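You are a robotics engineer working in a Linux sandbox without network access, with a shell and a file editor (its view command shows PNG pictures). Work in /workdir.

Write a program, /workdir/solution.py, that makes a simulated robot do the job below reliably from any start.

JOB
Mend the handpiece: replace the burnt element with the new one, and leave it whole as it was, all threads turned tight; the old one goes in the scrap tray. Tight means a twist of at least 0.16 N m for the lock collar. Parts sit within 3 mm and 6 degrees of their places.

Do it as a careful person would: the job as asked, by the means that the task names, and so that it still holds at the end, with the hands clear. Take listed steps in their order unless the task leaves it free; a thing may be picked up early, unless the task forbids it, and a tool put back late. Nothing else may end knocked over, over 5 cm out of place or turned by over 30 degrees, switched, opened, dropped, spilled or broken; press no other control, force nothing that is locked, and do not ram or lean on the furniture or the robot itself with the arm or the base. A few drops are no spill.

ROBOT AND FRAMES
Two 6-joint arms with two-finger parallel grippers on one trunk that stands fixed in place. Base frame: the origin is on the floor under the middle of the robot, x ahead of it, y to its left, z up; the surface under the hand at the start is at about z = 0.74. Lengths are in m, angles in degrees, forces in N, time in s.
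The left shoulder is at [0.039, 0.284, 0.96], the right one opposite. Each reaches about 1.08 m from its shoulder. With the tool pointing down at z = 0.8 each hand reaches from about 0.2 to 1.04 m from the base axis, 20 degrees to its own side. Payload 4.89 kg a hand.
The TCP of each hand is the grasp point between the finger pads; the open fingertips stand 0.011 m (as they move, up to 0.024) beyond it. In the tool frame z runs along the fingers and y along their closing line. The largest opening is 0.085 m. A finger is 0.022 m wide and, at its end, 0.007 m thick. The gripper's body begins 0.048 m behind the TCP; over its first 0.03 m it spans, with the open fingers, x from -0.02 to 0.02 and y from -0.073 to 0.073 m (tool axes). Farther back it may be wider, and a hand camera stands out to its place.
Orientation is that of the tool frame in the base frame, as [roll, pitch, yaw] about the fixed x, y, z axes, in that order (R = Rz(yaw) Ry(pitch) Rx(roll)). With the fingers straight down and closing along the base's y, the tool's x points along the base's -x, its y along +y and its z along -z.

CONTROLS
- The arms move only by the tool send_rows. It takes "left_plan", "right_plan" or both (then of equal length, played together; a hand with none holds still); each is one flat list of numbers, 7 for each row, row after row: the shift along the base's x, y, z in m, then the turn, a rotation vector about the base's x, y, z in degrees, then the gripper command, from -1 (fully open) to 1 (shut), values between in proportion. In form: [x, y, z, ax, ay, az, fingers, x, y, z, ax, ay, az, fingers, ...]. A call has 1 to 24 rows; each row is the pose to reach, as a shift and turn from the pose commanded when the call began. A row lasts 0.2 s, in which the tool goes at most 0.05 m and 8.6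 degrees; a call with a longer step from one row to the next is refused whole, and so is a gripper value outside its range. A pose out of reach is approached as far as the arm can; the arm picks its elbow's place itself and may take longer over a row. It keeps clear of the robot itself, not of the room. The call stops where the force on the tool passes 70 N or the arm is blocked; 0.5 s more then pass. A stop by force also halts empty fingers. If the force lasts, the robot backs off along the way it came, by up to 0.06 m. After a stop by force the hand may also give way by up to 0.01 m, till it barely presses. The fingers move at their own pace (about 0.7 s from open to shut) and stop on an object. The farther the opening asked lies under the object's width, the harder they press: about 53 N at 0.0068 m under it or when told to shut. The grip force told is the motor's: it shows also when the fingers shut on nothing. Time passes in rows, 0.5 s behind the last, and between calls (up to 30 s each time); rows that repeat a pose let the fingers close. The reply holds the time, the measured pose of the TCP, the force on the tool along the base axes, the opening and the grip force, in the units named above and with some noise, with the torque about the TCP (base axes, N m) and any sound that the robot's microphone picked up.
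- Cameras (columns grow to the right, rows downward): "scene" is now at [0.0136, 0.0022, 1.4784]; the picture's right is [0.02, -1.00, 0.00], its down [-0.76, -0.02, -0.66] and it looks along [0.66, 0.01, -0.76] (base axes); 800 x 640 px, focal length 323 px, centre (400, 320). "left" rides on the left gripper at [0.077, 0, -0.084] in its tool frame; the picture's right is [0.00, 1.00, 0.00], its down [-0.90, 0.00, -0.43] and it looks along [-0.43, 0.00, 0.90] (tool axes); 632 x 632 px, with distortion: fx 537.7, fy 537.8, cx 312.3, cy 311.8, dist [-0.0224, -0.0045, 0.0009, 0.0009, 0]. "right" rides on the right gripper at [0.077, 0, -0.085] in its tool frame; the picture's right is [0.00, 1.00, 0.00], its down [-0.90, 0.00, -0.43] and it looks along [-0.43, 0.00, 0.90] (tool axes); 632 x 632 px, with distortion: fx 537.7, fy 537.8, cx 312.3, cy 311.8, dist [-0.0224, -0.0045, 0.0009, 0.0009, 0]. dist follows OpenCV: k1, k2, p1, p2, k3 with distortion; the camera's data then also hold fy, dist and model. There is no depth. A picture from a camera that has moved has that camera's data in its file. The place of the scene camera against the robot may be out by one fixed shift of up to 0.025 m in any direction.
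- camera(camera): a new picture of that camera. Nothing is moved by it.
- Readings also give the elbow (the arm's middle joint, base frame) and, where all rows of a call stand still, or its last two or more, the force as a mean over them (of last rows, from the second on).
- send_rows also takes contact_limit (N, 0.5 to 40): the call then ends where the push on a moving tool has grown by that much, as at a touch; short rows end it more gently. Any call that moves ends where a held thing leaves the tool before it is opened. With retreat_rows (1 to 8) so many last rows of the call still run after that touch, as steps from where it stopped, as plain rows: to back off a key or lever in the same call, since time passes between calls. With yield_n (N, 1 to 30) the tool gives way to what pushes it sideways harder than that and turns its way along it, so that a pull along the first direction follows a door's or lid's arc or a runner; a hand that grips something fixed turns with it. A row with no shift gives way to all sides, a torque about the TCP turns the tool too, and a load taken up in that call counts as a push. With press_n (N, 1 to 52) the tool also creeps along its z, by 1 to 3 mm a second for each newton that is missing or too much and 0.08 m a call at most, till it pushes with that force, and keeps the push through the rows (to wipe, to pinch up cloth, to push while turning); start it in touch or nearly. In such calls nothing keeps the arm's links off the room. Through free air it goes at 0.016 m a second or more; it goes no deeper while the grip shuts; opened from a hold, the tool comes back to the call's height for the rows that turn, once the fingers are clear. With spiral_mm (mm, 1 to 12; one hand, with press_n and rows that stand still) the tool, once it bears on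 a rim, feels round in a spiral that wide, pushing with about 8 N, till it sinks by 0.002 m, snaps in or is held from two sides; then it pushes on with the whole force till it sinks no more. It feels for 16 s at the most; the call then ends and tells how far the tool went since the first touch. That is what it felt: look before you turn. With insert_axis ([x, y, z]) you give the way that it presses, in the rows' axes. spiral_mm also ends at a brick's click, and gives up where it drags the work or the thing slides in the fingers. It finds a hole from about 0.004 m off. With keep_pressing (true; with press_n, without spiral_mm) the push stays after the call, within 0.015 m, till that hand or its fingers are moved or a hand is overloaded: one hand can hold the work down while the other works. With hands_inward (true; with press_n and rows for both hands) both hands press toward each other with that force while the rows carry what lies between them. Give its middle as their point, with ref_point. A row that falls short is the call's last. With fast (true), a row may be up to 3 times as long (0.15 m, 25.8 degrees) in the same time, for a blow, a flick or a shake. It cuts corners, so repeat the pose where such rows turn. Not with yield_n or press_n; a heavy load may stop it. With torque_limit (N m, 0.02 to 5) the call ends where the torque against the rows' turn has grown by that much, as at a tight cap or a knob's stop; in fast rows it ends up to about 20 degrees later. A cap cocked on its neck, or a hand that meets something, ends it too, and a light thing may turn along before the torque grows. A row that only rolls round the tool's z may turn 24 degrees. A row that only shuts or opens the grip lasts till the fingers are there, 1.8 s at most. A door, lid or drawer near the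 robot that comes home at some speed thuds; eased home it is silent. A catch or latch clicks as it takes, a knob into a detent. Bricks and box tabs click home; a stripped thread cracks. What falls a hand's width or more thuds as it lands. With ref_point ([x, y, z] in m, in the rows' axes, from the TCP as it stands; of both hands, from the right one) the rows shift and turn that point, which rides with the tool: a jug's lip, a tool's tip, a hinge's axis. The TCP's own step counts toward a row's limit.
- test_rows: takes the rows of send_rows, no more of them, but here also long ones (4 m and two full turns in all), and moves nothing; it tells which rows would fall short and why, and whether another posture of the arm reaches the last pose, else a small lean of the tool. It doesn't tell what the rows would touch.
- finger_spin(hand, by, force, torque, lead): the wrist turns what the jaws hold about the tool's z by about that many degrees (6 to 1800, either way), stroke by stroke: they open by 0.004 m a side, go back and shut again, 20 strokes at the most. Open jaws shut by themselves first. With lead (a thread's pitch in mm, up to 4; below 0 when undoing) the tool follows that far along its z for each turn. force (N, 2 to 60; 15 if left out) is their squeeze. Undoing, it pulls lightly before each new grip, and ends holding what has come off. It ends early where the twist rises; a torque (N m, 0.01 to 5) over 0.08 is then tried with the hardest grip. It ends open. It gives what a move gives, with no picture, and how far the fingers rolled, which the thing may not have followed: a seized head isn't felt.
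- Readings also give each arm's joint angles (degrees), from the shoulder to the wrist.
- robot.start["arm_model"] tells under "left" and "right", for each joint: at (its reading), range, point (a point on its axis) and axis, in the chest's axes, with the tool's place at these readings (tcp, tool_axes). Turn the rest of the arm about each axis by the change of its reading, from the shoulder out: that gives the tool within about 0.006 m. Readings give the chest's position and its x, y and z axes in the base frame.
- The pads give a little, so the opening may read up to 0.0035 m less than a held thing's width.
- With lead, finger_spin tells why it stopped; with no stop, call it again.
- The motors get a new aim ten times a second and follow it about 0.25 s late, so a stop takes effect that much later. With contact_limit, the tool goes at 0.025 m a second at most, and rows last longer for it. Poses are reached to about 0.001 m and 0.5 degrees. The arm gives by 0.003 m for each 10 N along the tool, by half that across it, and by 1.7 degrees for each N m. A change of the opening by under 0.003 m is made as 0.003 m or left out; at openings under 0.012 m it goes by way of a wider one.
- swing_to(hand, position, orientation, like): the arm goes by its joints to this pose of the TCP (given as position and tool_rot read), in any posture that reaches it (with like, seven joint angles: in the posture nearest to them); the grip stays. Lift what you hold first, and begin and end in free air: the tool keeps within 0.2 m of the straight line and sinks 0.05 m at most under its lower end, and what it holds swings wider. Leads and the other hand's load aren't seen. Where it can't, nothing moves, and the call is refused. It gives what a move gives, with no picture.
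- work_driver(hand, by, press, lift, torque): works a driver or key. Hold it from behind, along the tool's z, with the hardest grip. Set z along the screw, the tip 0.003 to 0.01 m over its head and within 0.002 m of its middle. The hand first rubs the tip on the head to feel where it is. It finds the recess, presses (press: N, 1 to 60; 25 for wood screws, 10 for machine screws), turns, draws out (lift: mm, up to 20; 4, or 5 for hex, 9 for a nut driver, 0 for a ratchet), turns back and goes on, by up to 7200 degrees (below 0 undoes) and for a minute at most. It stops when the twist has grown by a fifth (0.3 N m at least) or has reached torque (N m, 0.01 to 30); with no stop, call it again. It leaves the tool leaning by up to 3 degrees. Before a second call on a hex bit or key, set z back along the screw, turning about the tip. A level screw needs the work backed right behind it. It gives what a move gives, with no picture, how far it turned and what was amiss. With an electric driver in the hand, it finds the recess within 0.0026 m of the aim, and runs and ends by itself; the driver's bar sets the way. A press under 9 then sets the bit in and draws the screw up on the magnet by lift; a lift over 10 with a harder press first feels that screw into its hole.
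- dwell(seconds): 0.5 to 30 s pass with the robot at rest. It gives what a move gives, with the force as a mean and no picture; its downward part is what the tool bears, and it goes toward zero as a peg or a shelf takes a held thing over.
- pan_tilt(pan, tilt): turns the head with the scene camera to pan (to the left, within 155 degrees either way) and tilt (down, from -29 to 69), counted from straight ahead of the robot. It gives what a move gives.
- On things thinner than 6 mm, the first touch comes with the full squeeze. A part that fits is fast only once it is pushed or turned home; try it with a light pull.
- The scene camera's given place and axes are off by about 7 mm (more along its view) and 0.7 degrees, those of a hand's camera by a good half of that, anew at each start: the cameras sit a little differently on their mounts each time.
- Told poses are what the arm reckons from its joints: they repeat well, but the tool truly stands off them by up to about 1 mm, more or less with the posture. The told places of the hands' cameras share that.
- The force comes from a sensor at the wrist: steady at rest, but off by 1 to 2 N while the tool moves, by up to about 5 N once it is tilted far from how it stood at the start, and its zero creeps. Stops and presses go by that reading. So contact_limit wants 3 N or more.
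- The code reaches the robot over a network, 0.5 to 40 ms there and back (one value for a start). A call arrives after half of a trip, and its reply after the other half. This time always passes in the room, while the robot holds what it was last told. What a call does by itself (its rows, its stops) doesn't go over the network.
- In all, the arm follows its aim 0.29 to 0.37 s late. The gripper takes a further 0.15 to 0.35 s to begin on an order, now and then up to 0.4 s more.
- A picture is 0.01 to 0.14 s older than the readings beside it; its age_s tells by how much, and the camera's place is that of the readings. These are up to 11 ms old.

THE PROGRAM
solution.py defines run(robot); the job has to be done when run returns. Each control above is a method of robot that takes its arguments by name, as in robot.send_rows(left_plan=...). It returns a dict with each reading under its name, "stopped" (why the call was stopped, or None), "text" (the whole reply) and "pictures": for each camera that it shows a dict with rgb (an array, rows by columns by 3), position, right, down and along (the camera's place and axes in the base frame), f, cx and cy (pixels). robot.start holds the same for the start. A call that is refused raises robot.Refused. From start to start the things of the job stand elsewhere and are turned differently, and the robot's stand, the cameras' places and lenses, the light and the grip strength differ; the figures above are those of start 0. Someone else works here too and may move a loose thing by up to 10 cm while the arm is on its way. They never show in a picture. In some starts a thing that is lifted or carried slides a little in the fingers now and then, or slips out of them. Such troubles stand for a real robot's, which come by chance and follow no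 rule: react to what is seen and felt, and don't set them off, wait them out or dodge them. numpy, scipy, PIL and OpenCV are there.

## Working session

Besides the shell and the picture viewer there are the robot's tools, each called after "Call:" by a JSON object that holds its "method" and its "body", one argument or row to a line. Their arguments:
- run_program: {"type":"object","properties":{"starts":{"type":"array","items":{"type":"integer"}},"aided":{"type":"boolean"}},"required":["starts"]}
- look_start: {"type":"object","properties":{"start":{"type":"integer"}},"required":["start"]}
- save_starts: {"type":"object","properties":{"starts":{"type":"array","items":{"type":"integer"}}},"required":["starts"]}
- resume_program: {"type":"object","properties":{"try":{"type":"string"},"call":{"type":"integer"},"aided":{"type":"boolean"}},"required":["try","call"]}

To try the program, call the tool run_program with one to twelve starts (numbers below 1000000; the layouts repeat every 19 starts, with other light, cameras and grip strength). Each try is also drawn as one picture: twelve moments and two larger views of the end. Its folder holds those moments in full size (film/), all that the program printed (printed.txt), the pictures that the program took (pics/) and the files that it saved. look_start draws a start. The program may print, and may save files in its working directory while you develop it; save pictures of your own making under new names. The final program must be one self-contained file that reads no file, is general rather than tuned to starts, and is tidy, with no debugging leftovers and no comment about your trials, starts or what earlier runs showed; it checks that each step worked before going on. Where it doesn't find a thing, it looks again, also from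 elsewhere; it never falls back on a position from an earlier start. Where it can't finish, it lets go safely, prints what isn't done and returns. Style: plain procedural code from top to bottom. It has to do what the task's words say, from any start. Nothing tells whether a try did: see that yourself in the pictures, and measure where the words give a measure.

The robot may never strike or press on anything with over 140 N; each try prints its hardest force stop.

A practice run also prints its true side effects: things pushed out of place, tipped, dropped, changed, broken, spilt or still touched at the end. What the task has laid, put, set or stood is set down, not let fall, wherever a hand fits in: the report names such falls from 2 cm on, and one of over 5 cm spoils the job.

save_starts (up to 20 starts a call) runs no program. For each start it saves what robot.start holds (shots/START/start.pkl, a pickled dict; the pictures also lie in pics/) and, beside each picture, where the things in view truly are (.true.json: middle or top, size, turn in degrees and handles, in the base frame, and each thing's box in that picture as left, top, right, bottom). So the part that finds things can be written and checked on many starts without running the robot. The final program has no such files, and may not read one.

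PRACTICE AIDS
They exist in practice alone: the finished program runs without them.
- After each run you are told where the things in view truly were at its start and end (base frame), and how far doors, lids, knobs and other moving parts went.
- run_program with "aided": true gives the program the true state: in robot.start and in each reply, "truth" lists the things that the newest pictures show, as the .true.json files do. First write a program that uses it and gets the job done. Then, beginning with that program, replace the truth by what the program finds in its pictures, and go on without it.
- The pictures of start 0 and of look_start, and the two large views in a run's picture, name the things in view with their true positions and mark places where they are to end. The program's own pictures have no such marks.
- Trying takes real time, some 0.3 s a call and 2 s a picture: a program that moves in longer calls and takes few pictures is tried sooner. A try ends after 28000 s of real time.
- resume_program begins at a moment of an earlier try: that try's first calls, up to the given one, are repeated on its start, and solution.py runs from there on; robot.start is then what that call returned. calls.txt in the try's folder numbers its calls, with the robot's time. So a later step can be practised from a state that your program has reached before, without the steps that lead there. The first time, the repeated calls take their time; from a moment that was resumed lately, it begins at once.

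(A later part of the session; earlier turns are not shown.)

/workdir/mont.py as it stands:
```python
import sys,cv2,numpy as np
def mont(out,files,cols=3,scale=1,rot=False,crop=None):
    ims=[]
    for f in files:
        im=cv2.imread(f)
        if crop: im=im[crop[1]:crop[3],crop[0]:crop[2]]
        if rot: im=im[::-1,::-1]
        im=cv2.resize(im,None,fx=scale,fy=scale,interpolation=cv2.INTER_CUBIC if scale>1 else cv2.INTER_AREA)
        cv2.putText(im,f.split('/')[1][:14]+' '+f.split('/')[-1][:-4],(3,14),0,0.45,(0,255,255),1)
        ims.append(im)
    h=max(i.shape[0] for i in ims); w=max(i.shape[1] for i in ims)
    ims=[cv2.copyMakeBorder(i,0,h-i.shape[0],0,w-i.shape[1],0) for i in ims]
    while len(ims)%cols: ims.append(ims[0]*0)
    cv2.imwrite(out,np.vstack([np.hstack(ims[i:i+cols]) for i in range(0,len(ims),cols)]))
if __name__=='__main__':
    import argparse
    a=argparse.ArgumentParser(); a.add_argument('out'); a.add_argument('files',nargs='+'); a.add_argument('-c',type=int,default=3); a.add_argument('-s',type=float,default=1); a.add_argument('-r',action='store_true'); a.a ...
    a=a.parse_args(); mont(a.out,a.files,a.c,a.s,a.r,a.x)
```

View /workdir/v/a.png

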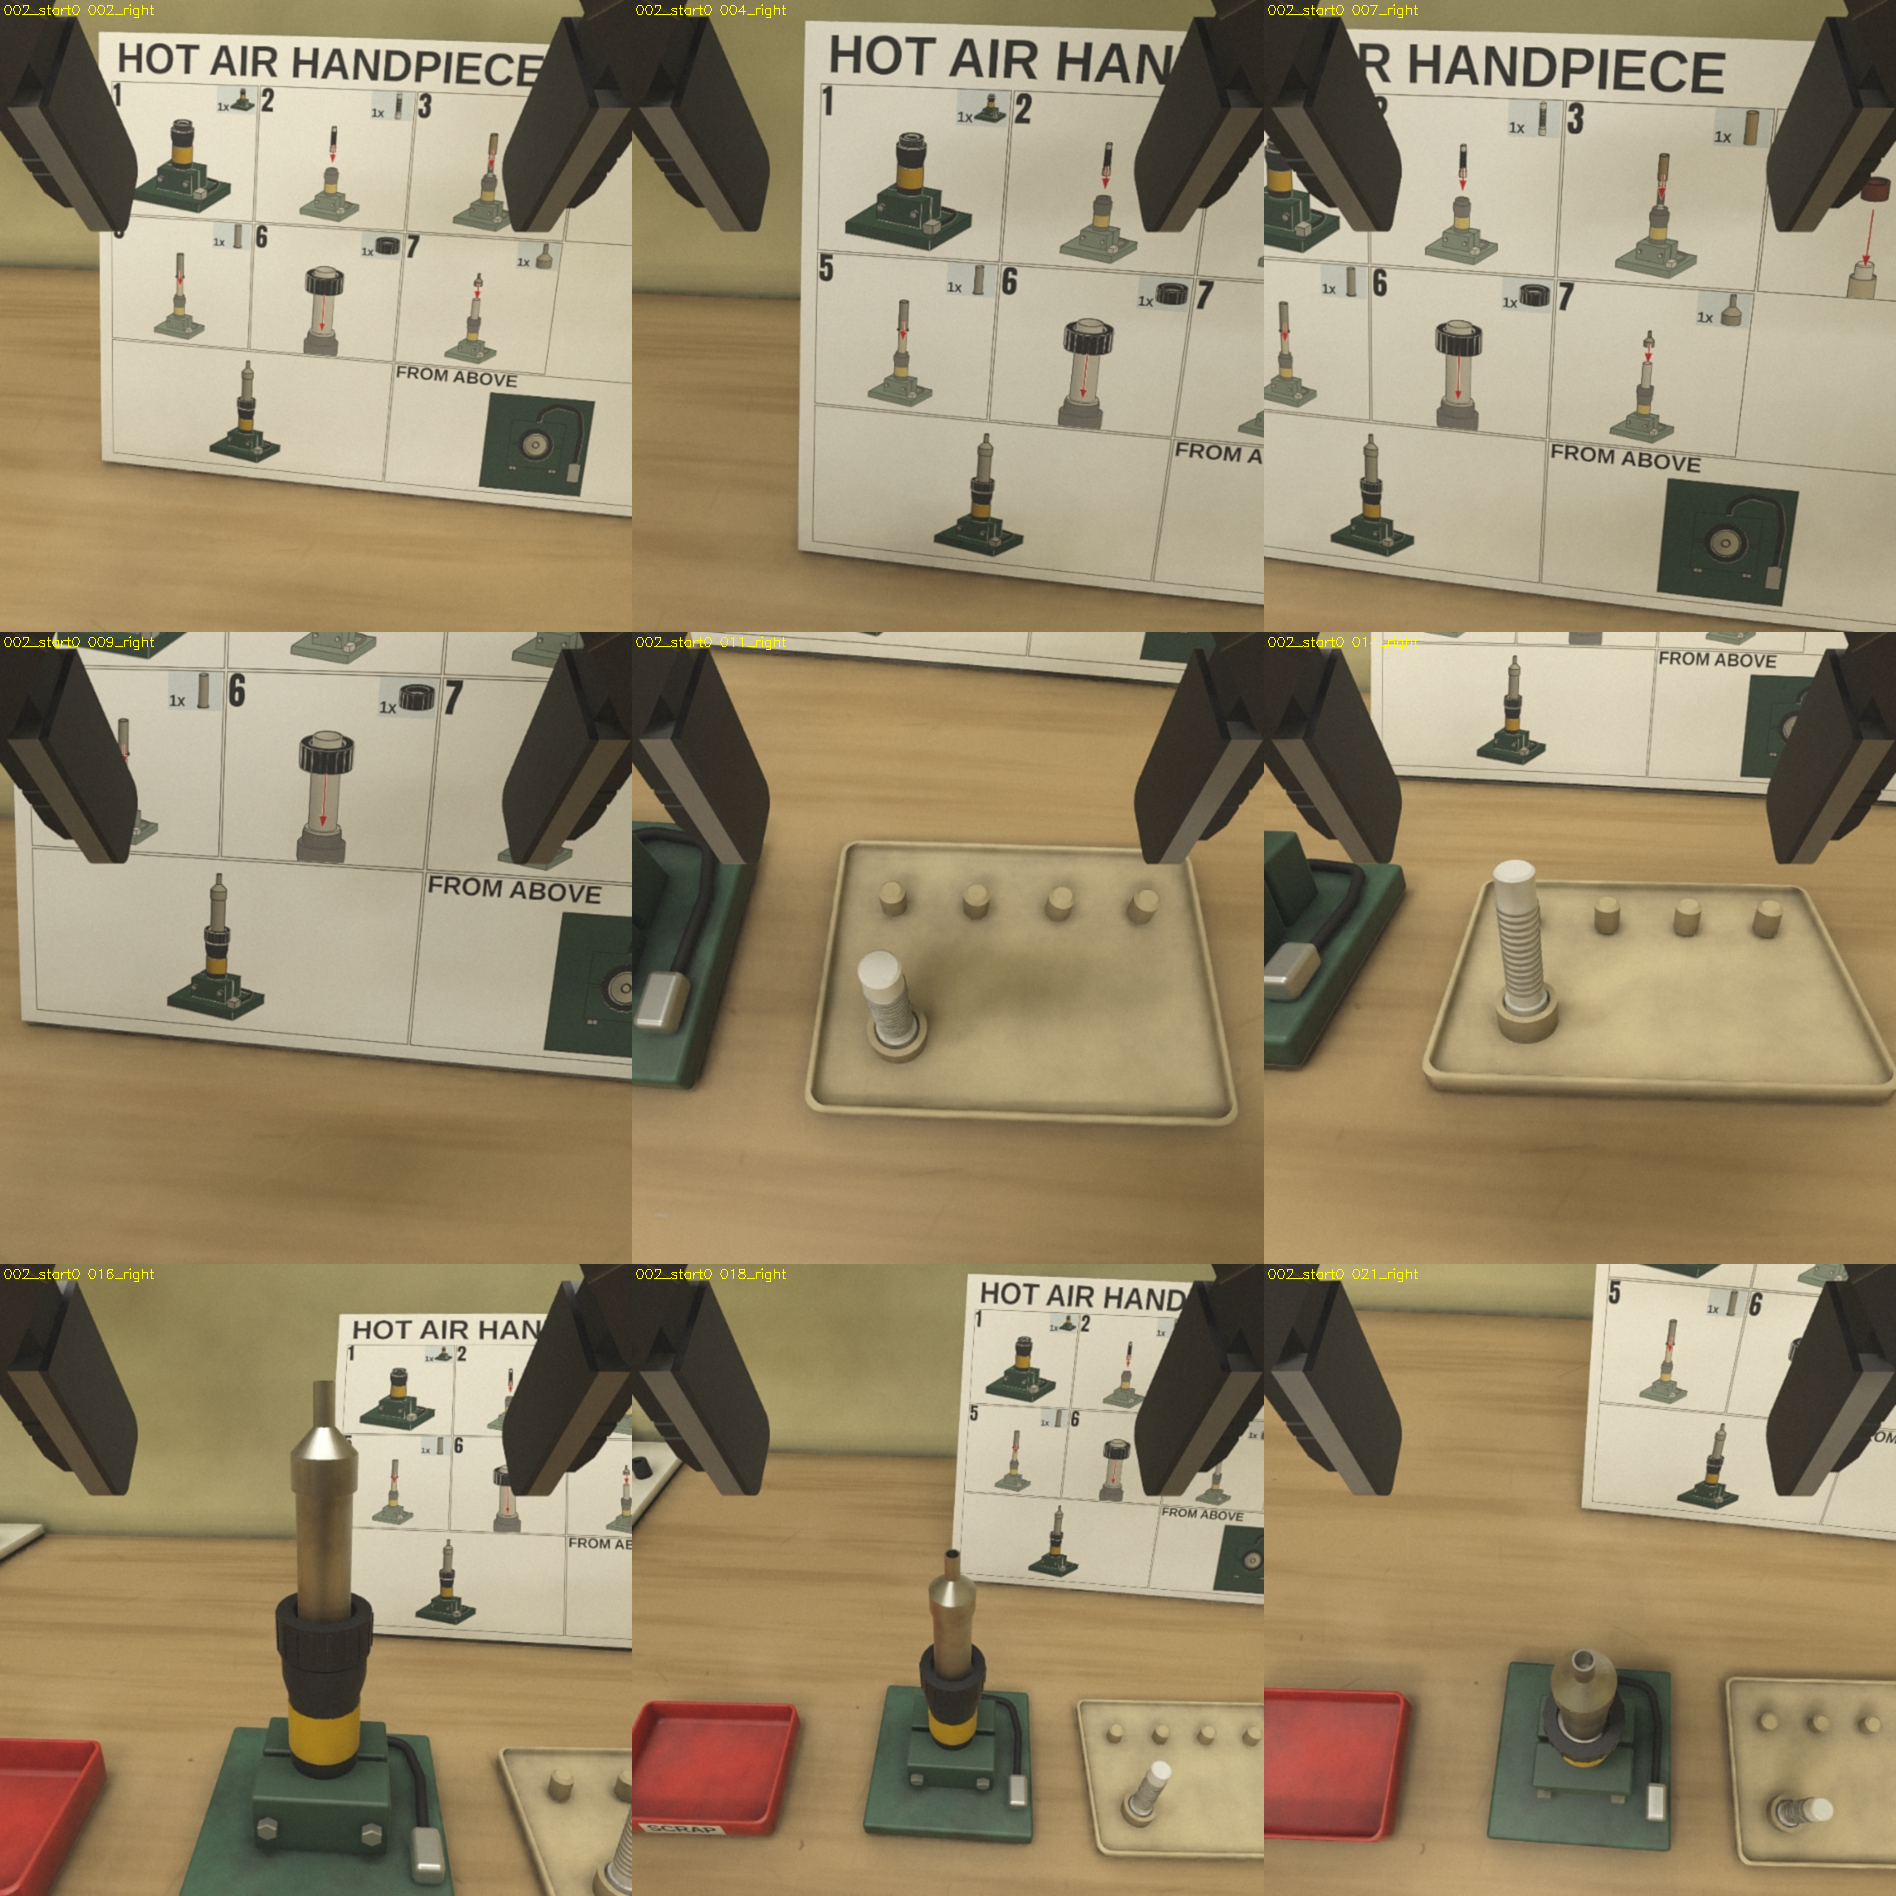

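```bash
cd /workdir; cat > solution.py <<'EOF'
import numpy as np
from scipy.spatial.transform import Rotation as Rot
import pickle
def run(robot):
    st={'r':robot.start}
    def pose(h):
        r=st['r']
        return np.array(r[h+'_position']),Rot.from_euler('xyz',r[h+'_tool_rot'],degrees=True)
    def go(p,R,g=-1,h='right'):
        p0,R0=pose(h)
        d=np.array(p)-p0; rv=np.degrees((R*R0.inv()).as_rotvec())
        n=int(max(np.linalg.norm(d)/0.045,np.linalg.norm(rv)/8)+1)
        rows=[]
        for i in range(1,n+1): rows+=list(d*i/n)+list(rv*i/n)+[g]
        rows+=rows[-7:]
        st['r']=robot.send_rows(**{h+'_plan':[float(x) for x in rows]}); r=st['r']; print(r[h+'_position'],r[h+'_tool_rot'],r[h+'_opening'],r['stopped'],r[h+'_joint angles'])
    def shot(h='right'):
        r=robot.camera(camera=h); print(r['truth'])
    def RR(yaw,pitch): return Rot.from_euler('z',yaw,degrees=True)*Rot.from_euler('y',-pitch,degrees=True)*Rot.from_euler('xyz',[180,0,180],degrees=True)
    def look(campos,yaw,pitch,h='right'):
        R=RR(yaw,pitch); go(np.array(campos)-R.apply([0.077,0,-0.085]),R,h=h); shot(h)
    look([0.68,-0.27,1.04],0,25)
    look([0.68,-0.40,1.04],0,25)
    look([0.68,-0.33,1.00],0,25)
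    go([0.5,-0.25,1.1],RR(0,0))
    go([0.5,-0.15,1.1],RR(90,0))
    look([0.5,0.17,1.15],-90,64.5,'left')
    for g in (-1,0,0.4,0.7,1):
        go([0.5,-0.15,1.1],RR(90,0),g)
        go([0.5,-0.15,1.1],RR(90,0),g)
        shot('left'); shot('right')
EOF
```

```text
(no output)
```

Call:
{"method": "run_program", "body": {
  "starts": [0],
  "aided": true
}}

```text
start 0: the program ran to its end; ended at 28 s after 30 calls; force stops 0; side effects: none; picture: runs/003_start0/film.png
truly, at the start (base frame, m): steel barrel middle [0.588, -0.088, 0.902], turned -94.0 degrees; new element middle [0.546, -0.228, 0.779], turned -92.0 degrees; lock collar middle [0.588, -0.088, 0.865], turned -94.0 degrees; air nozzle middle [0.588, -0.088, 0.948], turned -94.0 degrees; scrap tray top [0.578, 0.107, 0.744], turned -91.0 degrees
truly, at the end (base frame, m): steel barrel middle [0.588, -0.088, 0.902], turned -94.0 degrees; new element middle [0.546, -0.228, 0.779], turned -92.0 degrees; lock collar middle [0.588, -0.088, 0.865], turned -94.0 degrees; air nozzle middle [0.588, -0.088, 0.948], turned -94.0 degrees; scrap tray top [0.578, 0.107, 0.744], turned -91.0 degrees; clamped handle middle [0.588, -0.088, 0.802], turned -94.0 degrees; spares tray middle [0.576, -0.279, 0.75], turned -92.0 degrees; scrap tray middle [0.578, 0.107, 0.754], turned -91.0 degrees
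'centre': [0.578, 0.107, 0.754], 'size': [0.13, 0.1, 0.028], 'yaw': -91.0, 'tilt': 0, 'foot_top_z': [0.74, 0.768]}]
[0.4991, -0.15, 1.1006] [-180.0, 0.1, -90.0] 0.0 None [16.5, 1.0, 0.0, 95.2, 96.2, 89.9, -73.5]
[0.5001, -0.1499, 1.0996] [-180.0, 0.1, -90.0] 0.0 None [16.5, 1.2, 0.0, 95.2, 96.4, 89.9, -73.5]
[{'name': 'steel barrel', 'centre': [0.588, -0.088, 0.902], 'size': [0.029, 0.029, 0.076], 'yaw': -94.0, 'tilt': 0, 'foot_top_z': [0.864, 0.94]}, {'name': 'new element', 'centre': [0.546, -0.228, 0.779], 'size': [0.016, 0.016, 0.07], 'yaw': -92.0, 'tilt': 0, 'foot_top_z': [0.744, 0.814]}, {'name': 'lock collar', 'centre': [0.588, -0.088, 0.865], 'size': [0.042, 0.042, 0.019], 'yaw': -94.0, 'tilt': 0, 'foot_top_z': [0.856, 0.875]}, {'name': 'air nozzle', 'centre': [0.588, -0.088, 0.948], 'size': [0.027, 0.027, 0.04], 'yaw': -94.0, 'tilt': 0, 'foot_top_z': [0.928, 0.968]}, {'name': 'scrap tray', 'top': [0.578, 0.107, 0.744], 'size': [0.124, 0.094], 'yaw': -91.0}, {'name': 'clamped handle', 'centre': [0.588, -0.088, 0.802], 'size': [0.124, 0.124, 0.124], 'yaw': -94.0, 'tilt': 0, 'foot_top_z': [0.74, 0.864]}, {'name': 'spares tray', 'centre': [0.576, -0.279, 0.75], 'size': [0.17, 0.13, 0.02], 'yaw': -92.0, 'tilt': 0, 'foot_top_z': [0.74, 0.76]}, {'name': 'scrap tray', 'centre': [0.578, 0.107, 0.754], 'size': [0.13, 0.1, 0.028], 'yaw': -91.0, 'tilt': 0, 'foot_top_z': [0.74, 0.768]}]
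[{'name': 'steel barrel', 'centre': [0.588, -0.088, 0.902], 'size': [0.029, 0.029, 0.076], 'yaw': -94.0, 'tilt': 0, 'foot_top_z': [0.864, 0.94]}, {'name': 'new element', 'centre': [0.546, -0.228, 0.779], 'size': [0.016, 0.016, 0.07], 'yaw': -92.0, 'tilt': 0, 'foot_top_z': [0.744, 0.814]}, {'name': 'lock collar', 'centre': [0.588, -0.088, 0.865], 'size': [0.042, 0.042, 0.019], 'yaw': -94.0, 'tilt': 0, 'foot_top_z': [0.856, 0.875]}, {'name': 'air nozzle', 'centre': [0.588, -0.088, 0.948], 'size': [0.027, 0.027, 0.04], 'yaw': -94.0, 'tilt': 0, 'foot_top_z': [0.928, 0.968]}, {'name': 'scrap tray', 'top': [0.578, 0.107, 0.744], 'size': [0.124, 0.094], 'yaw': -91.0}, {'name': 'clamped handle', 'centre': [0.588, -0.088, 0.802], 'size': [0.124, 0.124, 0.124], 'yaw': -94.0, 'tilt': 0, 'foot_top_z': [0.74, 0.864]}, {'name': 'spares tray', 'centre': [0.576, -0.279, 0.75], 'size': [0.17, 0.13, 0.02], 'yaw': -92.0, 'tilt': 0, 'foot_top_z': [0.74, 0.76]}, {'name': 'scrap tray', 'centre': [0.578, 0.107, 0.754], 'size': [0.13, 0.1, 0.028], 'yaw': -91.0, 'tilt': 0, 'foot_top_z': [0.74, 0.768]}]
```

```bash
cd /workdir; python3 mont.py v/a.png $(ls runs/003_start0/pics/*right.png | sed -n 2,4p) $(ls runs/003_start0/pics/*left.png | sed -n 3,7p) $(ls runs/003_start0/pics/*right.png | tail -1) -r; grep -v name runs/003_start0/printed.txt;  python3 -c "
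import json,pickle
for s in range(19):
    t={x['name']:x for x in json.load(open(f'shots/{s}/pics/000_scene.true.json'))['things']}
    d=pickle.load(open(f'shots/{s}/start.pkl','rb'))
    print(s,[ (k[:9],v.get('centre',v.get('top')),v.get('yaw')) for k,v in t.items() if k not in('steel barrel','air nozzle','clamped handle')], d['right_position'],d['left_position'])
print({str([(k['name'],k['size'],k.get('foot_top_z')) ]) for s in range(19) for k in json.load(open(f'shots/{s}/pics/000_scene.true.json'))['things']})
"
```

```text
[0.7858, -0.2702, 0.9953] [179.9, 24.8, 180.0] 0.0852 None [1.4, 25.6, 0.0, 90.2, 140.6, 90.5, 1.3]
[0.7854, -0.4003, 0.9958] [179.9, 24.9, 180.0] 0.0852 None [-10.6, 23.3, 0.0, 93.4, 141.3, 85.4, -9.6]
[0.7858, -0.3293, 0.9553] [-179.9, 25.3, 179.9] 0.0852 None [-4.0, 26.8, 0.0, 95.2, 147.4, 88.4, -3.5]
[0.4998, -0.2504, 1.1005] [-179.8, 0.3, -179.9] 0.0852 None [4.7, -5.2, 0.0, 101.3, 96.3, 90.3, 4.6]
[0.4995, -0.1501, 1.0999] [179.8, -0.5, -90.0] 0.0852 None [16.7, 1.4, 0.0, 94.8, 95.9, 90.4, -73.3]
[0.5002, 0.0604, 1.183] [179.7, 64.8, 89.9] 0.0852 None [0.8, -5.0, 0.0, 110.0, 107.2, 25.2, -87.7]
[0.5008, -0.1503, 1.0998] [179.8, 0.1, -90.0] 0.0852 None [16.4, 1.3, 0.0, 94.9, 96.1, 89.9, -73.6]
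[0.4996, -0.1494, 1.1] [-179.7, 0.1, -90.0] 0.0852 None [16.6, 1.0, 0.0, 95.3, 96.7, 90.0, -73.4]
[0.5002, -0.15, 1.1002] [-180.0, 0.1, -90.0] 0.0424 None [16.5, 1.2, 0.0, 95.1, 96.3, 89.9, -73.5]
[0.5002, -0.15, 1.1002] [-180.0, 0.1, -90.0] 0.0424 None [16.4, 1.2, 0.0, 95.1, 96.3, 89.9, -73.5]
[0.5002, -0.15, 1.1002] [-180.0, 0.1, -90.0] 0.0252 None [16.4, 1.2, 0.0, 95.1, 96.3, 89.9, -73.5]
[0.4994, -0.1501, 1.0997] [-180.0, -0.4, -90.0] 0.0252 None [16.7, 1.3, 0.0, 95.1, 96.2, 90.4, -73.3]
[0.5005, -0.15, 1.0995] [-180.0, 0.1, -90.0] 0.0124 None [16.4, 1.2, 0.0, 95.1, 96.4, 89.9, -73.5]
[0.5002, -0.15, 1.0997] [-180.0, 0.1, -90.0] 0.0124 None [16.5, 1.2, 0.0, 95.2, 96.4, 89.9, -73.5]
[0.4991, -0.15, 1.1006] [-180.0, 0.1, -90.0] 0.0 None [16.5, 1.0, 0.0, 95.2, 96.2, 89.9, -73.5]
[0.5001, -0.1499, 1.0996] [-180.0, 0.1, -90.0] 0.0 None [16.5, 1.2, 0.0, 95.2, 96.4, 89.9, -73.5]
0 [('new eleme', [0.546, -0.228, 0.779], -92.0), ('lock coll', [0.588, -0.088, 0.865], -94.0), ('scrap tra', [0.578, 0.107, 0.744], -91.0)] [0.5068, -0.2392, 1.1941] [0.5175, 0.2149, 1.2178]
1 [('new eleme', [0.515, -0.264, 0.779], -110.0), ('lock coll', [0.552, -0.119, 0.865], -91.0), ('scrap tra', [0.538, 0.086, 0.744], -118.0), ('spares tr', [0.528, -0.322, 0.75], -110.0)] [0.4796, -0.2903, 1.1655] [0.4543, 0.135, 1.2181]
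2 [('new eleme', [0.565, -0.231, 0.779], -105.0), ('lock coll', [0.569, -0.097, 0.865], -87.0), ('scrap tra', [0.534, 0.094, 0.744], -67.0)] [0.5067, -0.2386, 1.218] [0.4581, 0.1267, 1.2091]
3 [('new eleme', [0.567, -0.248, 0.779], -114.0), ('lock coll', [0.582, -0.091, 0.865], -84.0), ('scrap tra', [0.57, 0.11, 0.754], -86.0), ('spares tr', [0.576, -0.307, 0.75], -114.0)] [0.5616, -0.2462, 1.1514] [0.534, 0.1699, 1.1469]
4 [('new eleme', [0.563, -0.286, 0.779], -105.0), ('lock coll', [0.566, -0.124, 0.865], -89.0), ('scrap tra', [0.546, 0.088, 0.744], -104.0), ('spares tr', [0.581, -0.342, 0.75], -105.0)] [0.5209, -0.3548, 1.1671] [0.3817, 0.0691, 1.2079]
5 [('new eleme', [0.529, -0.198, 0.779], -68.0), ('lock coll', [0.563, -0.035, 0.865], -86.0), ('scrap tra', [0.564, 0.185, 0.754], -88.0), ('screen cl', [0.537, 0.465, 0.761], None)] [0.521, -0.2057, 1.199] [0.5348, 0.2872, 1.1182]
6 [('new eleme', [0.566, -0.277, 0.779], -125.0), ('lock coll', [0.571, -0.108, 0.865], -95.0), ('scrap tra', [0.562, 0.092, 0.754], -107.0), ('spares tr', [0.563, -0.337, 0.75], -125.0)] [0.5063, -0.24, 1.1254] [0.5483, 0.1162, 1.1178]
7 [('new eleme', [0.561, -0.291, 0.779], -74.0), ('lock coll', [0.571, -0.133, 0.865], -87.0), ('scrap tra', [0.558, 0.05, 0.754], -91.0), ('spares tr', [0.606, -0.331, 0.75], -74.0), ('screen cl', [0.555, 0.367, 0.761], None)] [0.5456, -0.3658, 1.169] [0.5424, 0.1423, 1.1495]
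8 [('new eleme', [0.586, -0.112, 0.779], -107.0), ('lock coll', [0.601, 0.062, 0.865], -83.0), ('scrap tra', [0.577, 0.238, 0.754], -99.0), ('spares tr', [0.603, -0.169, 0.75], -107.0)] [0.5423, -0.1392, 1.1439] [0.5282, 0.2848, 1.1584]
9 [('new eleme', [0.504, -0.184, 0.779], -103.0), ('lock coll', [0.558, -0.015, 0.865], -93.0), ('scrap tra', [0.583, 0.201, 0.754], -108.0), ('screen cl', [0.587, 0.484, 0.761], None), ('spares tr', [0.523, -0.24, 0.75], -103.0)] [0.5369, -0.1618, 1.1834] [0.5632, 0.278, 1.1426]
10 [('new eleme', [0.52, -0.273, 0.779], -94.0), ('lock coll', [0.576, -0.147, 0.865], -95.0), ('scrap tra', [0.616, 0.013, 0.754], -116.0)] [0.478, -0.2929, 1.1936] [0.5459, 0.1282, 1.158]
11 [('new eleme', [0.5, -0.227, 0.779], -86.0), ('lock coll', [0.537, -0.101, 0.865], -92.0), ('scrap tra', [0.518, 0.102, 0.754], -106.0), ('spares tr', [0.535, -0.275, 0.75], -86.0)] [0.5056, -0.2407, 1.1618] [0.523, 0.2022, 1.1839]
12 [('new eleme', [0.507, -0.274, 0.779], -64.0), ('lock coll', [0.555, -0.097, 0.865], -94.0), ('scrap tra', [0.556, 0.105, 0.754], -112.0), ('spares tr', [0.557, -0.305, 0.75], -64.0)] [0.489, -0.2736, 1.1615] [0.4549, 0.1333, 1.1844]
13 [('new eleme', [0.579, -0.18, 0.779], -84.0), ('lock coll', [0.614, -0.027, 0.865], -85.0), ('scrap tra', [0.604, 0.145, 0.754], -75.0)] [0.4546, -0.1369, 1.1883] [0.5284, 0.1868, 1.1802]
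14 [('new eleme', [0.513, -0.207, 0.779], -92.0), ('lock coll', [0.57, -0.052, 0.865], -95.0), ('scrap tra', [0.57, 0.147, 0.754], -99.0), ('spares tr', [0.543, -0.258, 0.75], -92.0)] [0.541, -0.2794, 1.149] [0.5252, 0.195, 1.1837]
15 [('new eleme', [0.47, -0.291, 0.779], -71.0), ('lock coll', [0.552, -0.099, 0.865], -92.0), ('scrap tra', [0.541, 0.068, 0.754], -119.0)] [0.4963, -0.2599, 1.2077] [0.5321, 0.176, 1.174]
16 [('new eleme', [0.525, -0.266, 0.779], -82.0), ('lock coll', [0.572, -0.112, 0.865], -97.0), ('scrap tra', [0.62, 0.082, 0.754], -80.0), ('spares tr', [0.564, -0.311, 0.75], -82.0), ('screen cl', [0.635, 0.385, 0.761], None)] [0.476, -0.2952, 1.1209] [0.5383, 0.1571, 1.125]
17 [('new eleme', [0.559, -0.144, 0.779], -88.0), ('lock coll', [0.606, 0.008, 0.865], -87.0), ('scrap tra', [0.598, 0.182, 0.754], -83.0), ('spares tr', [0.593, -0.193, 0.75], -88.0), ('screen cl', [0.586, 0.508, 0.761], None)] [0.5162, -0.2181, 1.1674] [0.6265, 0.2895, 1.1368]
18 [('new eleme', [0.594, -0.213, 0.779], -71.0), ('lock coll', [0.62, -0.067, 0.865], -92.0), ('scrap tra', [0.623, 0.133, 0.754], -109.0), ('spares tr', [0.64, -0.25, 0.75], -71.0)] [0.5204, -0.2077, 1.1302] [0.5407, 0.148, 1.1447]Traceback (most recent call last):
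  File "<string>", line 7, in <module>
    print({str([(k['name'],k['size'],k.get('foot_top_z')) ]) for s in range(19) for k in json.load(open(f'shots/{s}/pics/000_scene.true.json'))['things']})
                           ~^^^^^^^^
KeyError: 'size'
```

View /workdir/v/a.png

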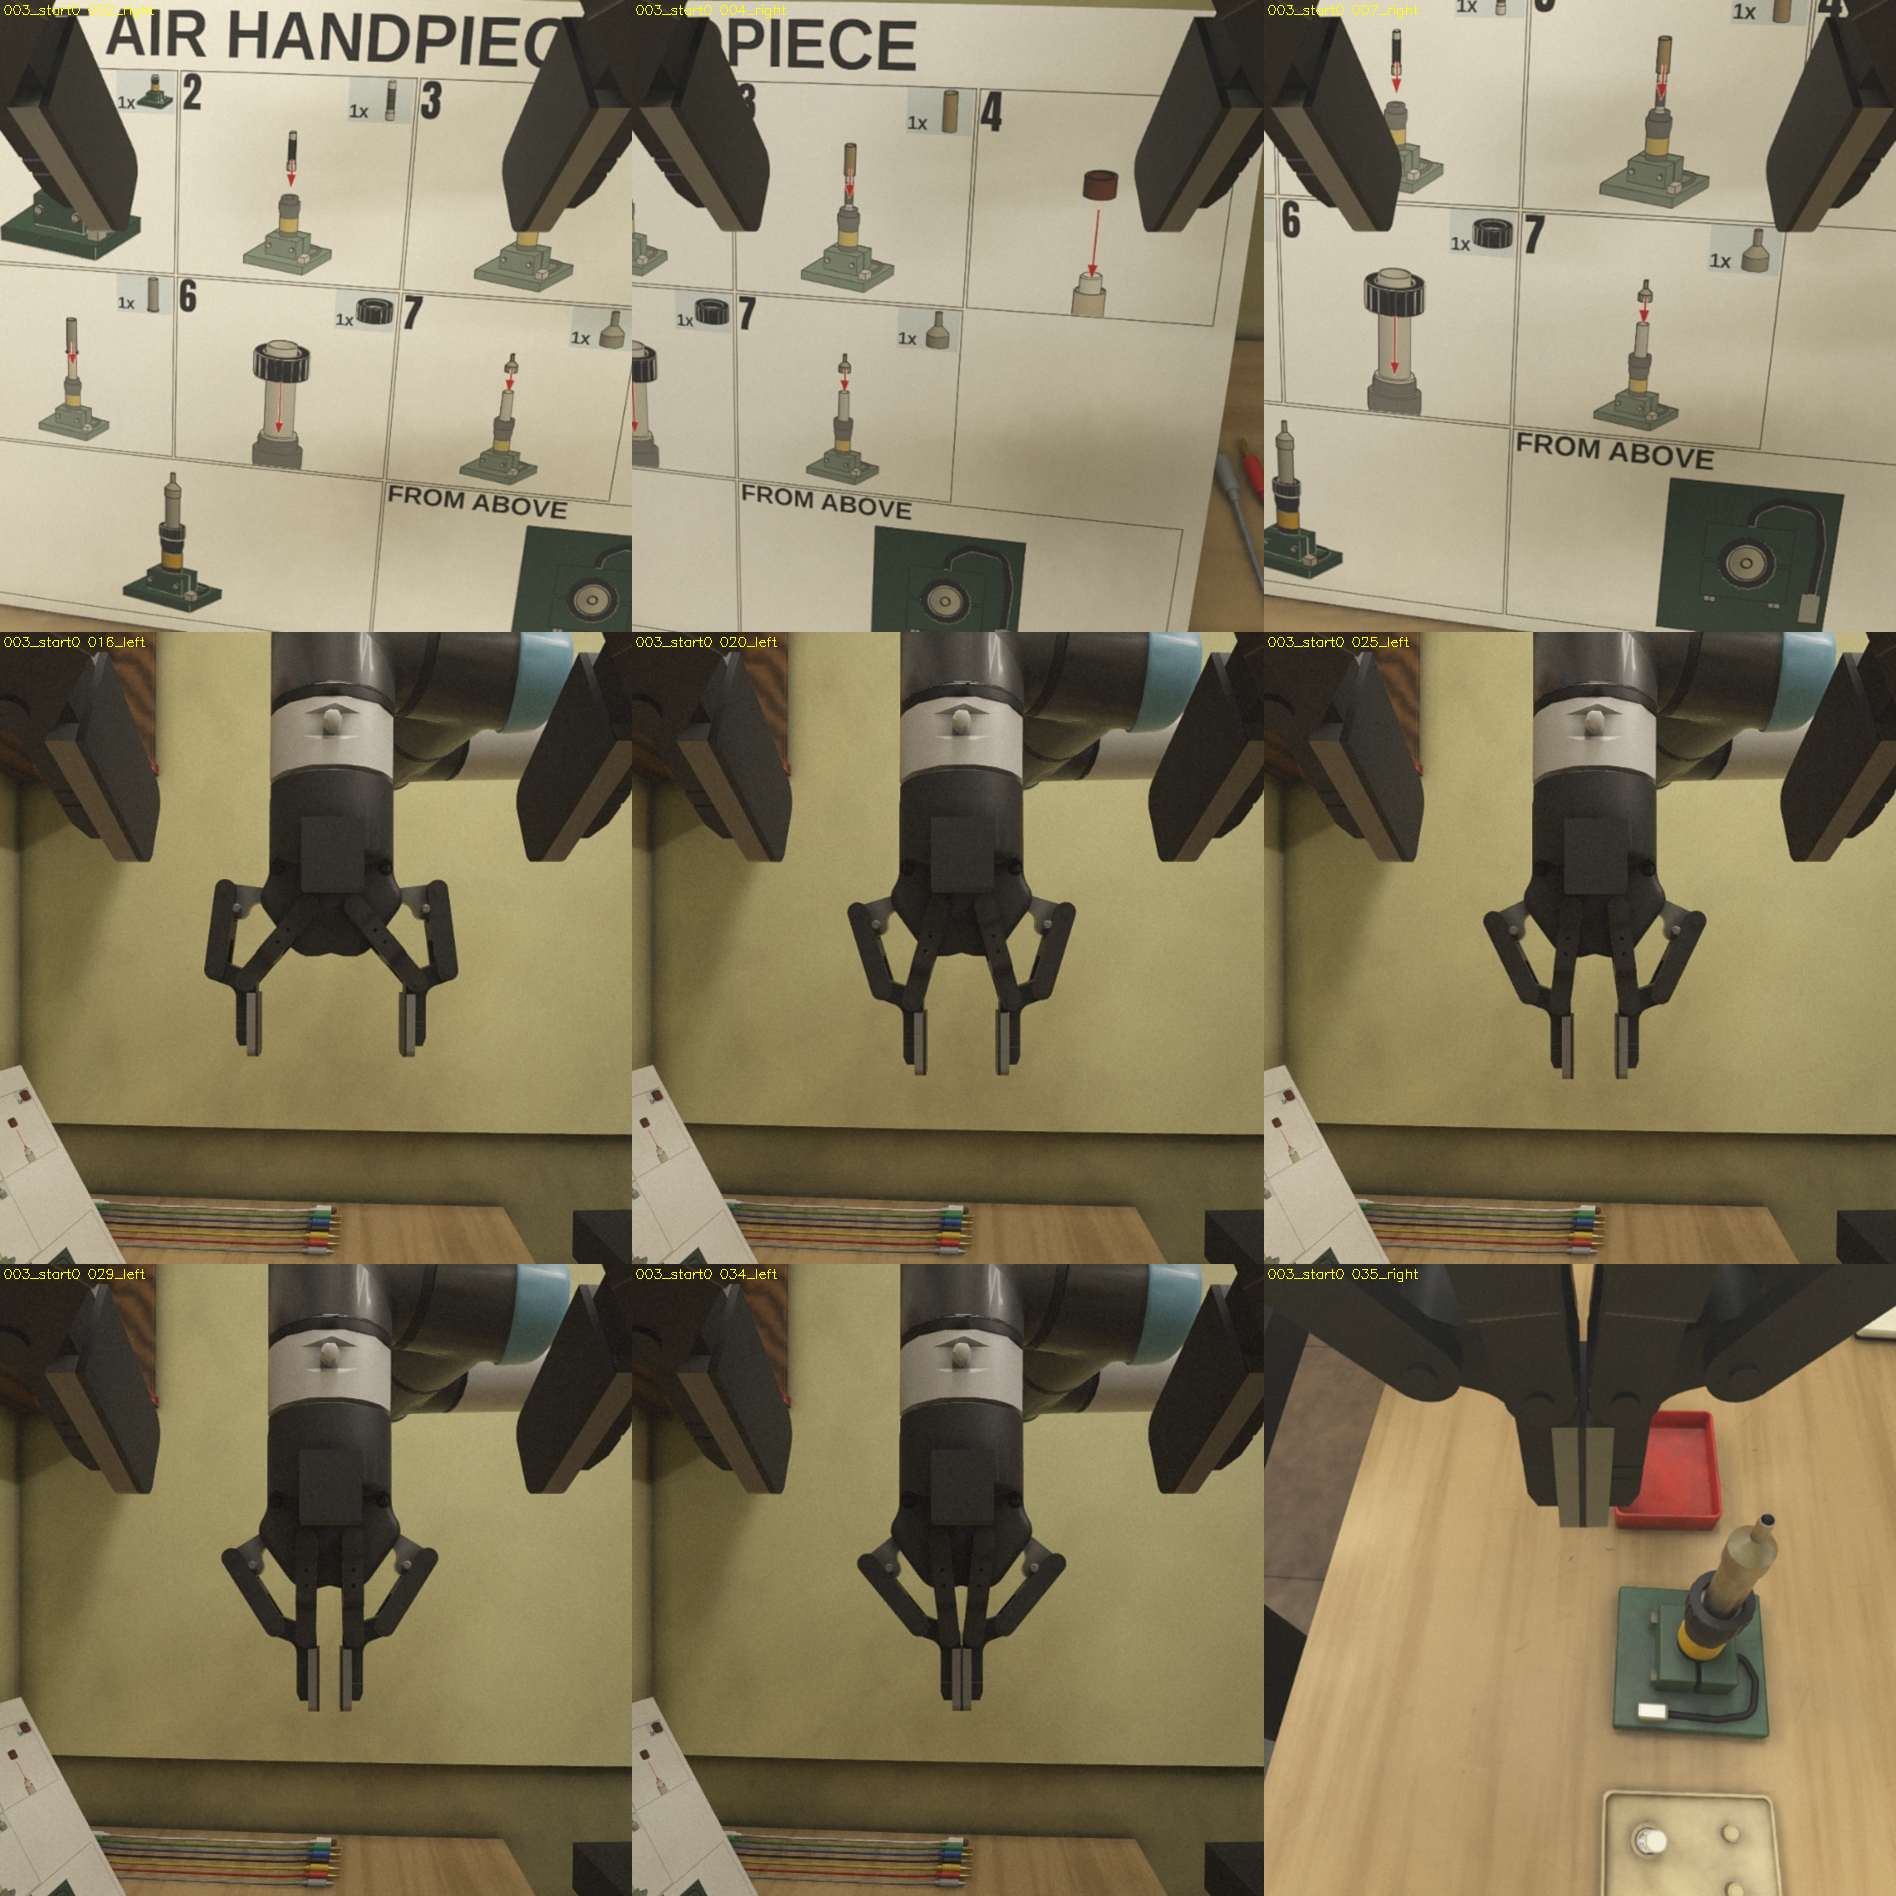

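```bash
cd /workdir; cat > lib0.py <<'EOF'
import numpy as np
from scipy.spatial.transform import Rotation as Rot
S={}
LOG=open('log.txt','w')
def P(*a): print(*a); print(*a,file=LOG); LOG.flush()
def RR(yaw,pitch=0): return Rot.from_euler('z',yaw,degrees=True)*Rot.from_euler('y',-pitch,degrees=True)*Rot.from_euler('xyz',[180,0,180],degrees=True)
def pose(h='right'):
    r=S['r']; return np.array(r[h+'_position']),Rot.from_euler('xyz',r[h+'_tool_rot'],degrees=True)
def init(robot):
    S['robot']=robot; S['r']=robot.start
    if 'right_position' not in S['r']: S['r']=robot.dwell(seconds=0.5)
    for h in('left','right'):
        S[h]=pose(h); S[h+'g']=-1 if S['r'][h+'_finger_force']<5 and S['r'][h+'_opening']>0.08 else (G(S['r'][h+'_opening']) if S['r'][h+'_finger_force']<5 else G(S['r'][h+'_opening']-0.004))
def G(w): return float(np.clip(1-2*w/0.085,-1,1))
def show(tag='',h='right'):
    r=S['r']; extra=[l for l in r['text'].split('\n') if not l.startswith(('left','right','chest','head','clock'))]
    P(tag,r['clock'],r[h+'_position'],r[h+'_tool_rot'],'F',r[h+'_force'],'T',r[h+'_torque'],'o',r[h+'_opening'],r[h+'_finger_force'],r['stopped'] or '',*extra)
def go(p=None,R=None,w=None,h='right',step=0.045,hold=1,tag='',astep=8,**kw):
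    p0,R0=S[h]
    p=p0 if p is None else np.array(p,float); R=R0 if R is None else R
    if w is not None: S[h+'g']=G(w)
    d=p-p0; rv=np.degrees((R*R0.inv()).as_rotvec())
    n=min(24-hold,int(max(np.linalg.norm(d)/step,np.linalg.norm(rv)/astep)+1))
    rows=[]
    for i in range(1,n+1): rows+=list(d*i/n)+list(rv*i/n)+[S[h+'g']]
    rows+=rows[-7:]*hold
    S['r']=S['robot'].send_rows(**{h+'_plan':[float(x) for x in rows]},**kw)
    S[h]=(p,R)
    if S['r']['stopped'] or 'press_n' in kw or 'yield_n' in kw: S[h]=pose(h)
    if tag is not None: show(tag,h)
    return S['r']
def up(dz,**kw): return go(S[kw.get('h','right')][0]+[0,0,dz],**kw)
def spin(**kw):
    S['r']=S['robot'].finger_spin(hand='right',**kw); S['right']=pose(); show('spin')
    S['rightg']=G(S['r']['right_opening']) if S['r']['right_finger_force']<3 else G(S['r']['right_opening']-0.003)
def shot(h='right',tr=()):
    r=S['robot'].camera(camera=h)
    for t in r.get('truth',[]):
        if tr=='all' or any(k in t['name'] for k in tr): P('   ',{k:v for k,v in t.items() if k!='box'})
    return r['pictures'][h]
def look(campos,yaw,pitch,h='right',tr=()):
    R=RR(yaw,pitch); go(np.array(campos)-R.apply([0.077,0,-0.085]),R,h=h,tag=None); return shot(h,tr)
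EOF
cat > e.py <<'EOF'
def run(robot):
    init(robot)
    A=np.array([0.588,-0.088,0])
    look([0.588,0.15,0.93],-90,64.5,'left')
    go(A+[0,0,1.0],RR(90),0.05,tag='above')
    go(tag='still')
    for dx in (0.0005,0.0005,0.0005,-0.0005,-0.0005,-0.0005):
        go(S['right'][0]+[dx,0,0],tag='dx')
    go(A+[0,0,0.952],step=0.01,tag='down')
    go(w=0.024,hold=4,tag='grip')
    shot('left'); shot('right')
    for i in range(6): up(0.002,tag='pull')
    up(0.03,step=0.005)
    shot('left','all'); shot('right')
EOF
cat lib0.py e.py > solution.py
```

```text
(no output)
```

Call:
{"method": "run_program", "body": {
  "starts": [0],
  "aided": true
}}

```text
start 0: the program ran to its end; ended at 28 s after 23 calls; force stops 0; side effects: none; picture: runs/004_start0/film.png
truly, at the start (base frame, m): steel barrel middle [0.588, -0.088, 0.902], turned -94.0 degrees; new element middle [0.546, -0.228, 0.779], turned -92.0 degrees; lock collar middle [0.588, -0.088, 0.865], turned -94.0 degrees; air nozzle middle [0.588, -0.088, 0.948], turned -94.0 degrees; scrap tray top [0.578, 0.107, 0.744], turned -91.0 degrees
truly, at the end (base frame, m): steel barrel middle [0.588, -0.088, 0.902], turned -94.0 degrees; new element middle [0.546, -0.228, 0.779], turned -92.0 degrees; lock collar middle [0.588, -0.088, 0.865], turned -94.0 degrees; air nozzle middle [0.588, -0.088, 0.948], turned -94.0 degrees; scrap tray top [0.578, 0.107, 0.744], turned -91.0 degrees; clamped handle middle [0.588, -0.088, 0.802], turned -94.0 degrees; scrap tray middle [0.578, 0.107, 0.754], turned -91.0 degrees; spares tray middle [0.576, -0.279, 0.75], turned -92.0 degrees; handpiece leaflet middle [0.871, -0.305, 0.873], turned -97.0 degrees; screen cloth middle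 [0.627, 0.41, 0.761], its own corners [[0.73, 0.411, 0.746], [0.693, 0.433, 0.741], [0.547, 0.484, 0.741], [0.634, 0.306, 0.747]], 24% lying open
, -0.1, -3.8] T [0.03, 0.04, 0.02] o 0.0268 15.8 
pull 21.6 [0.588, -0.0882, 0.9536] [179.8, 0.0, -89.9] F [0.1, 0.0, -8.7] T [0.04, 0.01, 0.05] o 0.0268 15.8 
pull 22.7 [0.5882, -0.0885, 0.9559] [179.8, 0.0, -89.9] F [0.3, 0.0, -8.9] T [0.03, 0.05, 0.04] o 0.0268 15.7 
pull 23.9 [0.588, -0.0885, 0.9577] [179.8, 0.0, -89.9] F [-0.1, -0.9, -8.9] T [0.16, 0.01, 0.04] o 0.0268 15.7 
pull 25.0 [0.5883, -0.0885, 0.9609] [179.8, 0.0, -89.9] F [-0.4, -0.4, -9.8] T [0.06, 0.04, 0.02] o 0.0268 17.4 
pull 26.8 [0.5881, -0.0885, 0.9644] [179.8, 0.0, -90.0] F [-0.9, -0.5, -8.1] T [0.04, 0.0, 0.05] o 0.0264 15.8 
 28.0 [0.5881, -0.0882, 0.9786] [-179.9, 0.0, -90.0] F [0.3, -0.2, -0.9] T [0.04, 0.04, 0.0] o 0.0221 0.0 stopped in row 4 (right hand): the held thing left the tool; the commanded pose is now the measured one stopped in row 4 (right hand): the held thing left the tool; the commanded pose is now the measured one
    {'name': 'steel barrel', 'centre': [0.588, -0.088, 0.902], 'size': [0.029, 0.029, 0.076], 'yaw': -94.0, 'tilt': 0, 'foot_top_z': [0.864, 0.94]}
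    {'name': 'new element', 'centre': [0.546, -0.228, 0.779], 'size': [0.016, 0.016, 0.07], 'yaw': -92.0, 'tilt': 0, 'foot_top_z': [0.744, 0.814]}
    {'name': 'lock collar', 'centre': [0.588, -0.088, 0.865], 'size': [0.042, 0.042, 0.019], 'yaw': -94.0, 'tilt': 0, 'foot_top_z': [0.856, 0.875]}
    {'name': 'air nozzle', 'centre': [0.588, -0.088, 0.948], 'size': [0.027, 0.027, 0.04], 'yaw': -94.0, 'tilt': 0, 'foot_top_z': [0.928, 0.968]}
    {'name': 'scrap tray', 'top': [0.578, 0.107, 0.744], 'size': [0.124, 0.094], 'yaw': -91.0}
    {'name': 'clamped handle', 'centre': [0.588, -0.088, 0.802], 'size': [0.124, 0.124, 0.124], 'yaw': -94.0, 'tilt': 0, 'foot_top_z': [0.74, 0.864]}
    {'name': 'scrap tray', 'centre': [0.578, 0.107, 0.754], 'size': [0.13, 0.1, 0.028], 'yaw': -91.0, 'tilt': 0, 'foot_top_z': [0.74, 0.768]}
    {'name': 'spares tray', 'centre': [0.576, -0.279, 0.75], 'size': [0.17, 0.13, 0.02], 'yaw': -92.0, 'tilt': 0, 'foot_top_z': [0.74, 0.76]}
    {'name': 'handpiece leaflet', 'centre': [0.871, -0.305, 0.873], 'size': [0.42, 0.193, 0.265], 'yaw': -97.0, 'tilt': 0, 'foot_top_z': [0.74, 1.005]}
    {'name': 'screen cloth', 'centre': [0.627, 0.41, 0.761], 'corners': [[0.542, 0.396, 0.749], [0.634, 0.306, 0.747], [0.73, 0.411, 0.746], [0.547, 0.484, 0.741]], 'top_z': 0.807, 'own_corners': [[0.73, 0.411, 0.746], [0.693, 0.433, 0.741], [0.547, 0.484, 0.741], [0.634, 0.306, 0.747]], 'lies_open': 0.24}
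```

```bash
cd /workdir; head -19 runs/004_start0/printed.txt; ls runs/004_start0/ runs/004_start0/pics | head -30; python3 mont.py v/a.png $(ls runs/004_start0/pics/*.png | sed -n '5,6p') -r -c 2
```

```text
above 7.2 [0.5877, -0.0877, 1.0] [179.9, 0.0, -89.9] F [-0.3, -0.2, -0.7] T [0.04, -0.04, 0.02] o 0.0504 0.0 
still 8.3 [0.5877, -0.0878, 1.0] [179.9, 0.0, -90.0] F [-0.4, -0.2, -0.7] T [0.04, -0.07, 0.02] o 0.0504 0.0 
dx 9.4 [0.5877, -0.0878, 1.0] [179.9, 0.0, -90.0] F [-0.1, -0.3, -0.7] T [0.05, -0.02, 0.02] o 0.0504 0.0 
dx 10.5 [0.5888, -0.0878, 1.0] [179.9, 0.0, -90.0] F [0.4, -0.6, -0.8] T [0.1, 0.06, 0.02] o 0.0504 0.1 
dx 11.7 [0.5887, -0.0878, 1.0] [179.9, 0.0, -90.0] F [0.4, -0.5, -0.7] T [0.09, 0.06, 0.03] o 0.0504 0.1 
dx 12.8 [0.5887, -0.0878, 1.0] [179.9, 0.0, -90.0] F [0.3, -0.4, -0.6] T [0.06, 0.05, 0.03] o 0.0504 0.1 
dx 13.9 [0.5887, -0.0878, 1.0] [179.9, 0.0, -90.0] F [0.5, -0.4, -0.7] T [0.07, 0.07, 0.03] o 0.0504 0.2 
dx 15.0 [0.5875, -0.0877, 1.0] [179.9, 0.0, -90.0] F [0.2, -0.4, -0.7] T [0.06, 0.02, 0.02] o 0.0504 0.0 
down 16.9 [0.5882, -0.0883, 0.9527] [179.9, 0.0, -90.0] F [0.4, -0.8, -0.4] T [0.13, 0.06, 0.02] o 0.0504 0.0 
grip 19.3 [0.5882, -0.0883, 0.9527] [179.9, 0.0, -90.0] F [0.3, -0.8, -0.3] T [0.11, 0.05, 0.03] o 0.0268 15.7 
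pull 20.5 [0.5881, -0.0882, 0.9533] [179.9, 0.0, -90.0] F [0.3, -0.1, -3.8] T [0.03, 0.04, 0.02] o 0.0268 15.8 
pull 21.6 [0.588, -0.0882, 0.9536] [179.8, 0.0, -89.9] F [0.1, 0.0, -8.7] T [0.04, 0.01, 0.05] o 0.0268 15.8 
pull 22.7 [0.5882, -0.0885, 0.9559] [179.8, 0.0, -89.9] F [0.3, 0.0, -8.9] T [0.03, 0.05, 0.04] o 0.0268 15.7 
pull 23.9 [0.588, -0.0885, 0.9577] [179.8, 0.0, -89.9] F [-0.1, -0.9, -8.9] T [0.16, 0.01, 0.04] o 0.0268 15.7 
pull 25.0 [0.5883, -0.0885, 0.9609] [179.8, 0.0, -89.9] F [-0.4, -0.4, -9.8] T [0.06, 0.04, 0.02] o 0.0268 17.4 
pull 26.8 [0.5881, -0.0885, 0.9644] [179.8, 0.0, -90.0] F [-0.9, -0.5, -8.1] T [0.04, 0.0, 0.05] o 0.0264 15.8 
 28.0 [0.5881, -0.0882, 0.9786] [-179.9, 0.0, -90.0] F [0.3, -0.2, -0.9] T [0.04, 0.04, 0.0] o 0.0221 0.0 stopped in row 4 (right hand): the held thing left the tool; the commanded pose is now the measured one stopped in row 4 (right hand): the held thing left the tool; the commanded pose is now the measured one
    {'name': 'steel barrel', 'centre': [0.588, -0.088, 0.902], 'size': [0.029, 0.029, 0.076], 'yaw': -94.0, 'tilt': 0, 'foot_top_z': [0.864, 0.94]}
    {'name': 'new element', 'centre': [0.546, -0.228, 0.779], 'size': [0.016, 0.016, 0.07], 'yaw': -92.0, 'tilt': 0, 'foot_top_z': [0.744, 0.814]}
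runs/004_start0/:
calls.txt
film
film.png
log.txt
pics
printed.txt
solution.py

runs/004_start0/pics:
000_left.json
000_left.png
000_right.json
000_right.png
000_scene.json
000_scene.png
002_left.json
002_left.png
016_left.json
016_left.png
017_right.json
017_right.png
026_left.json
026_left.png
027_right.json
027_right.png
```

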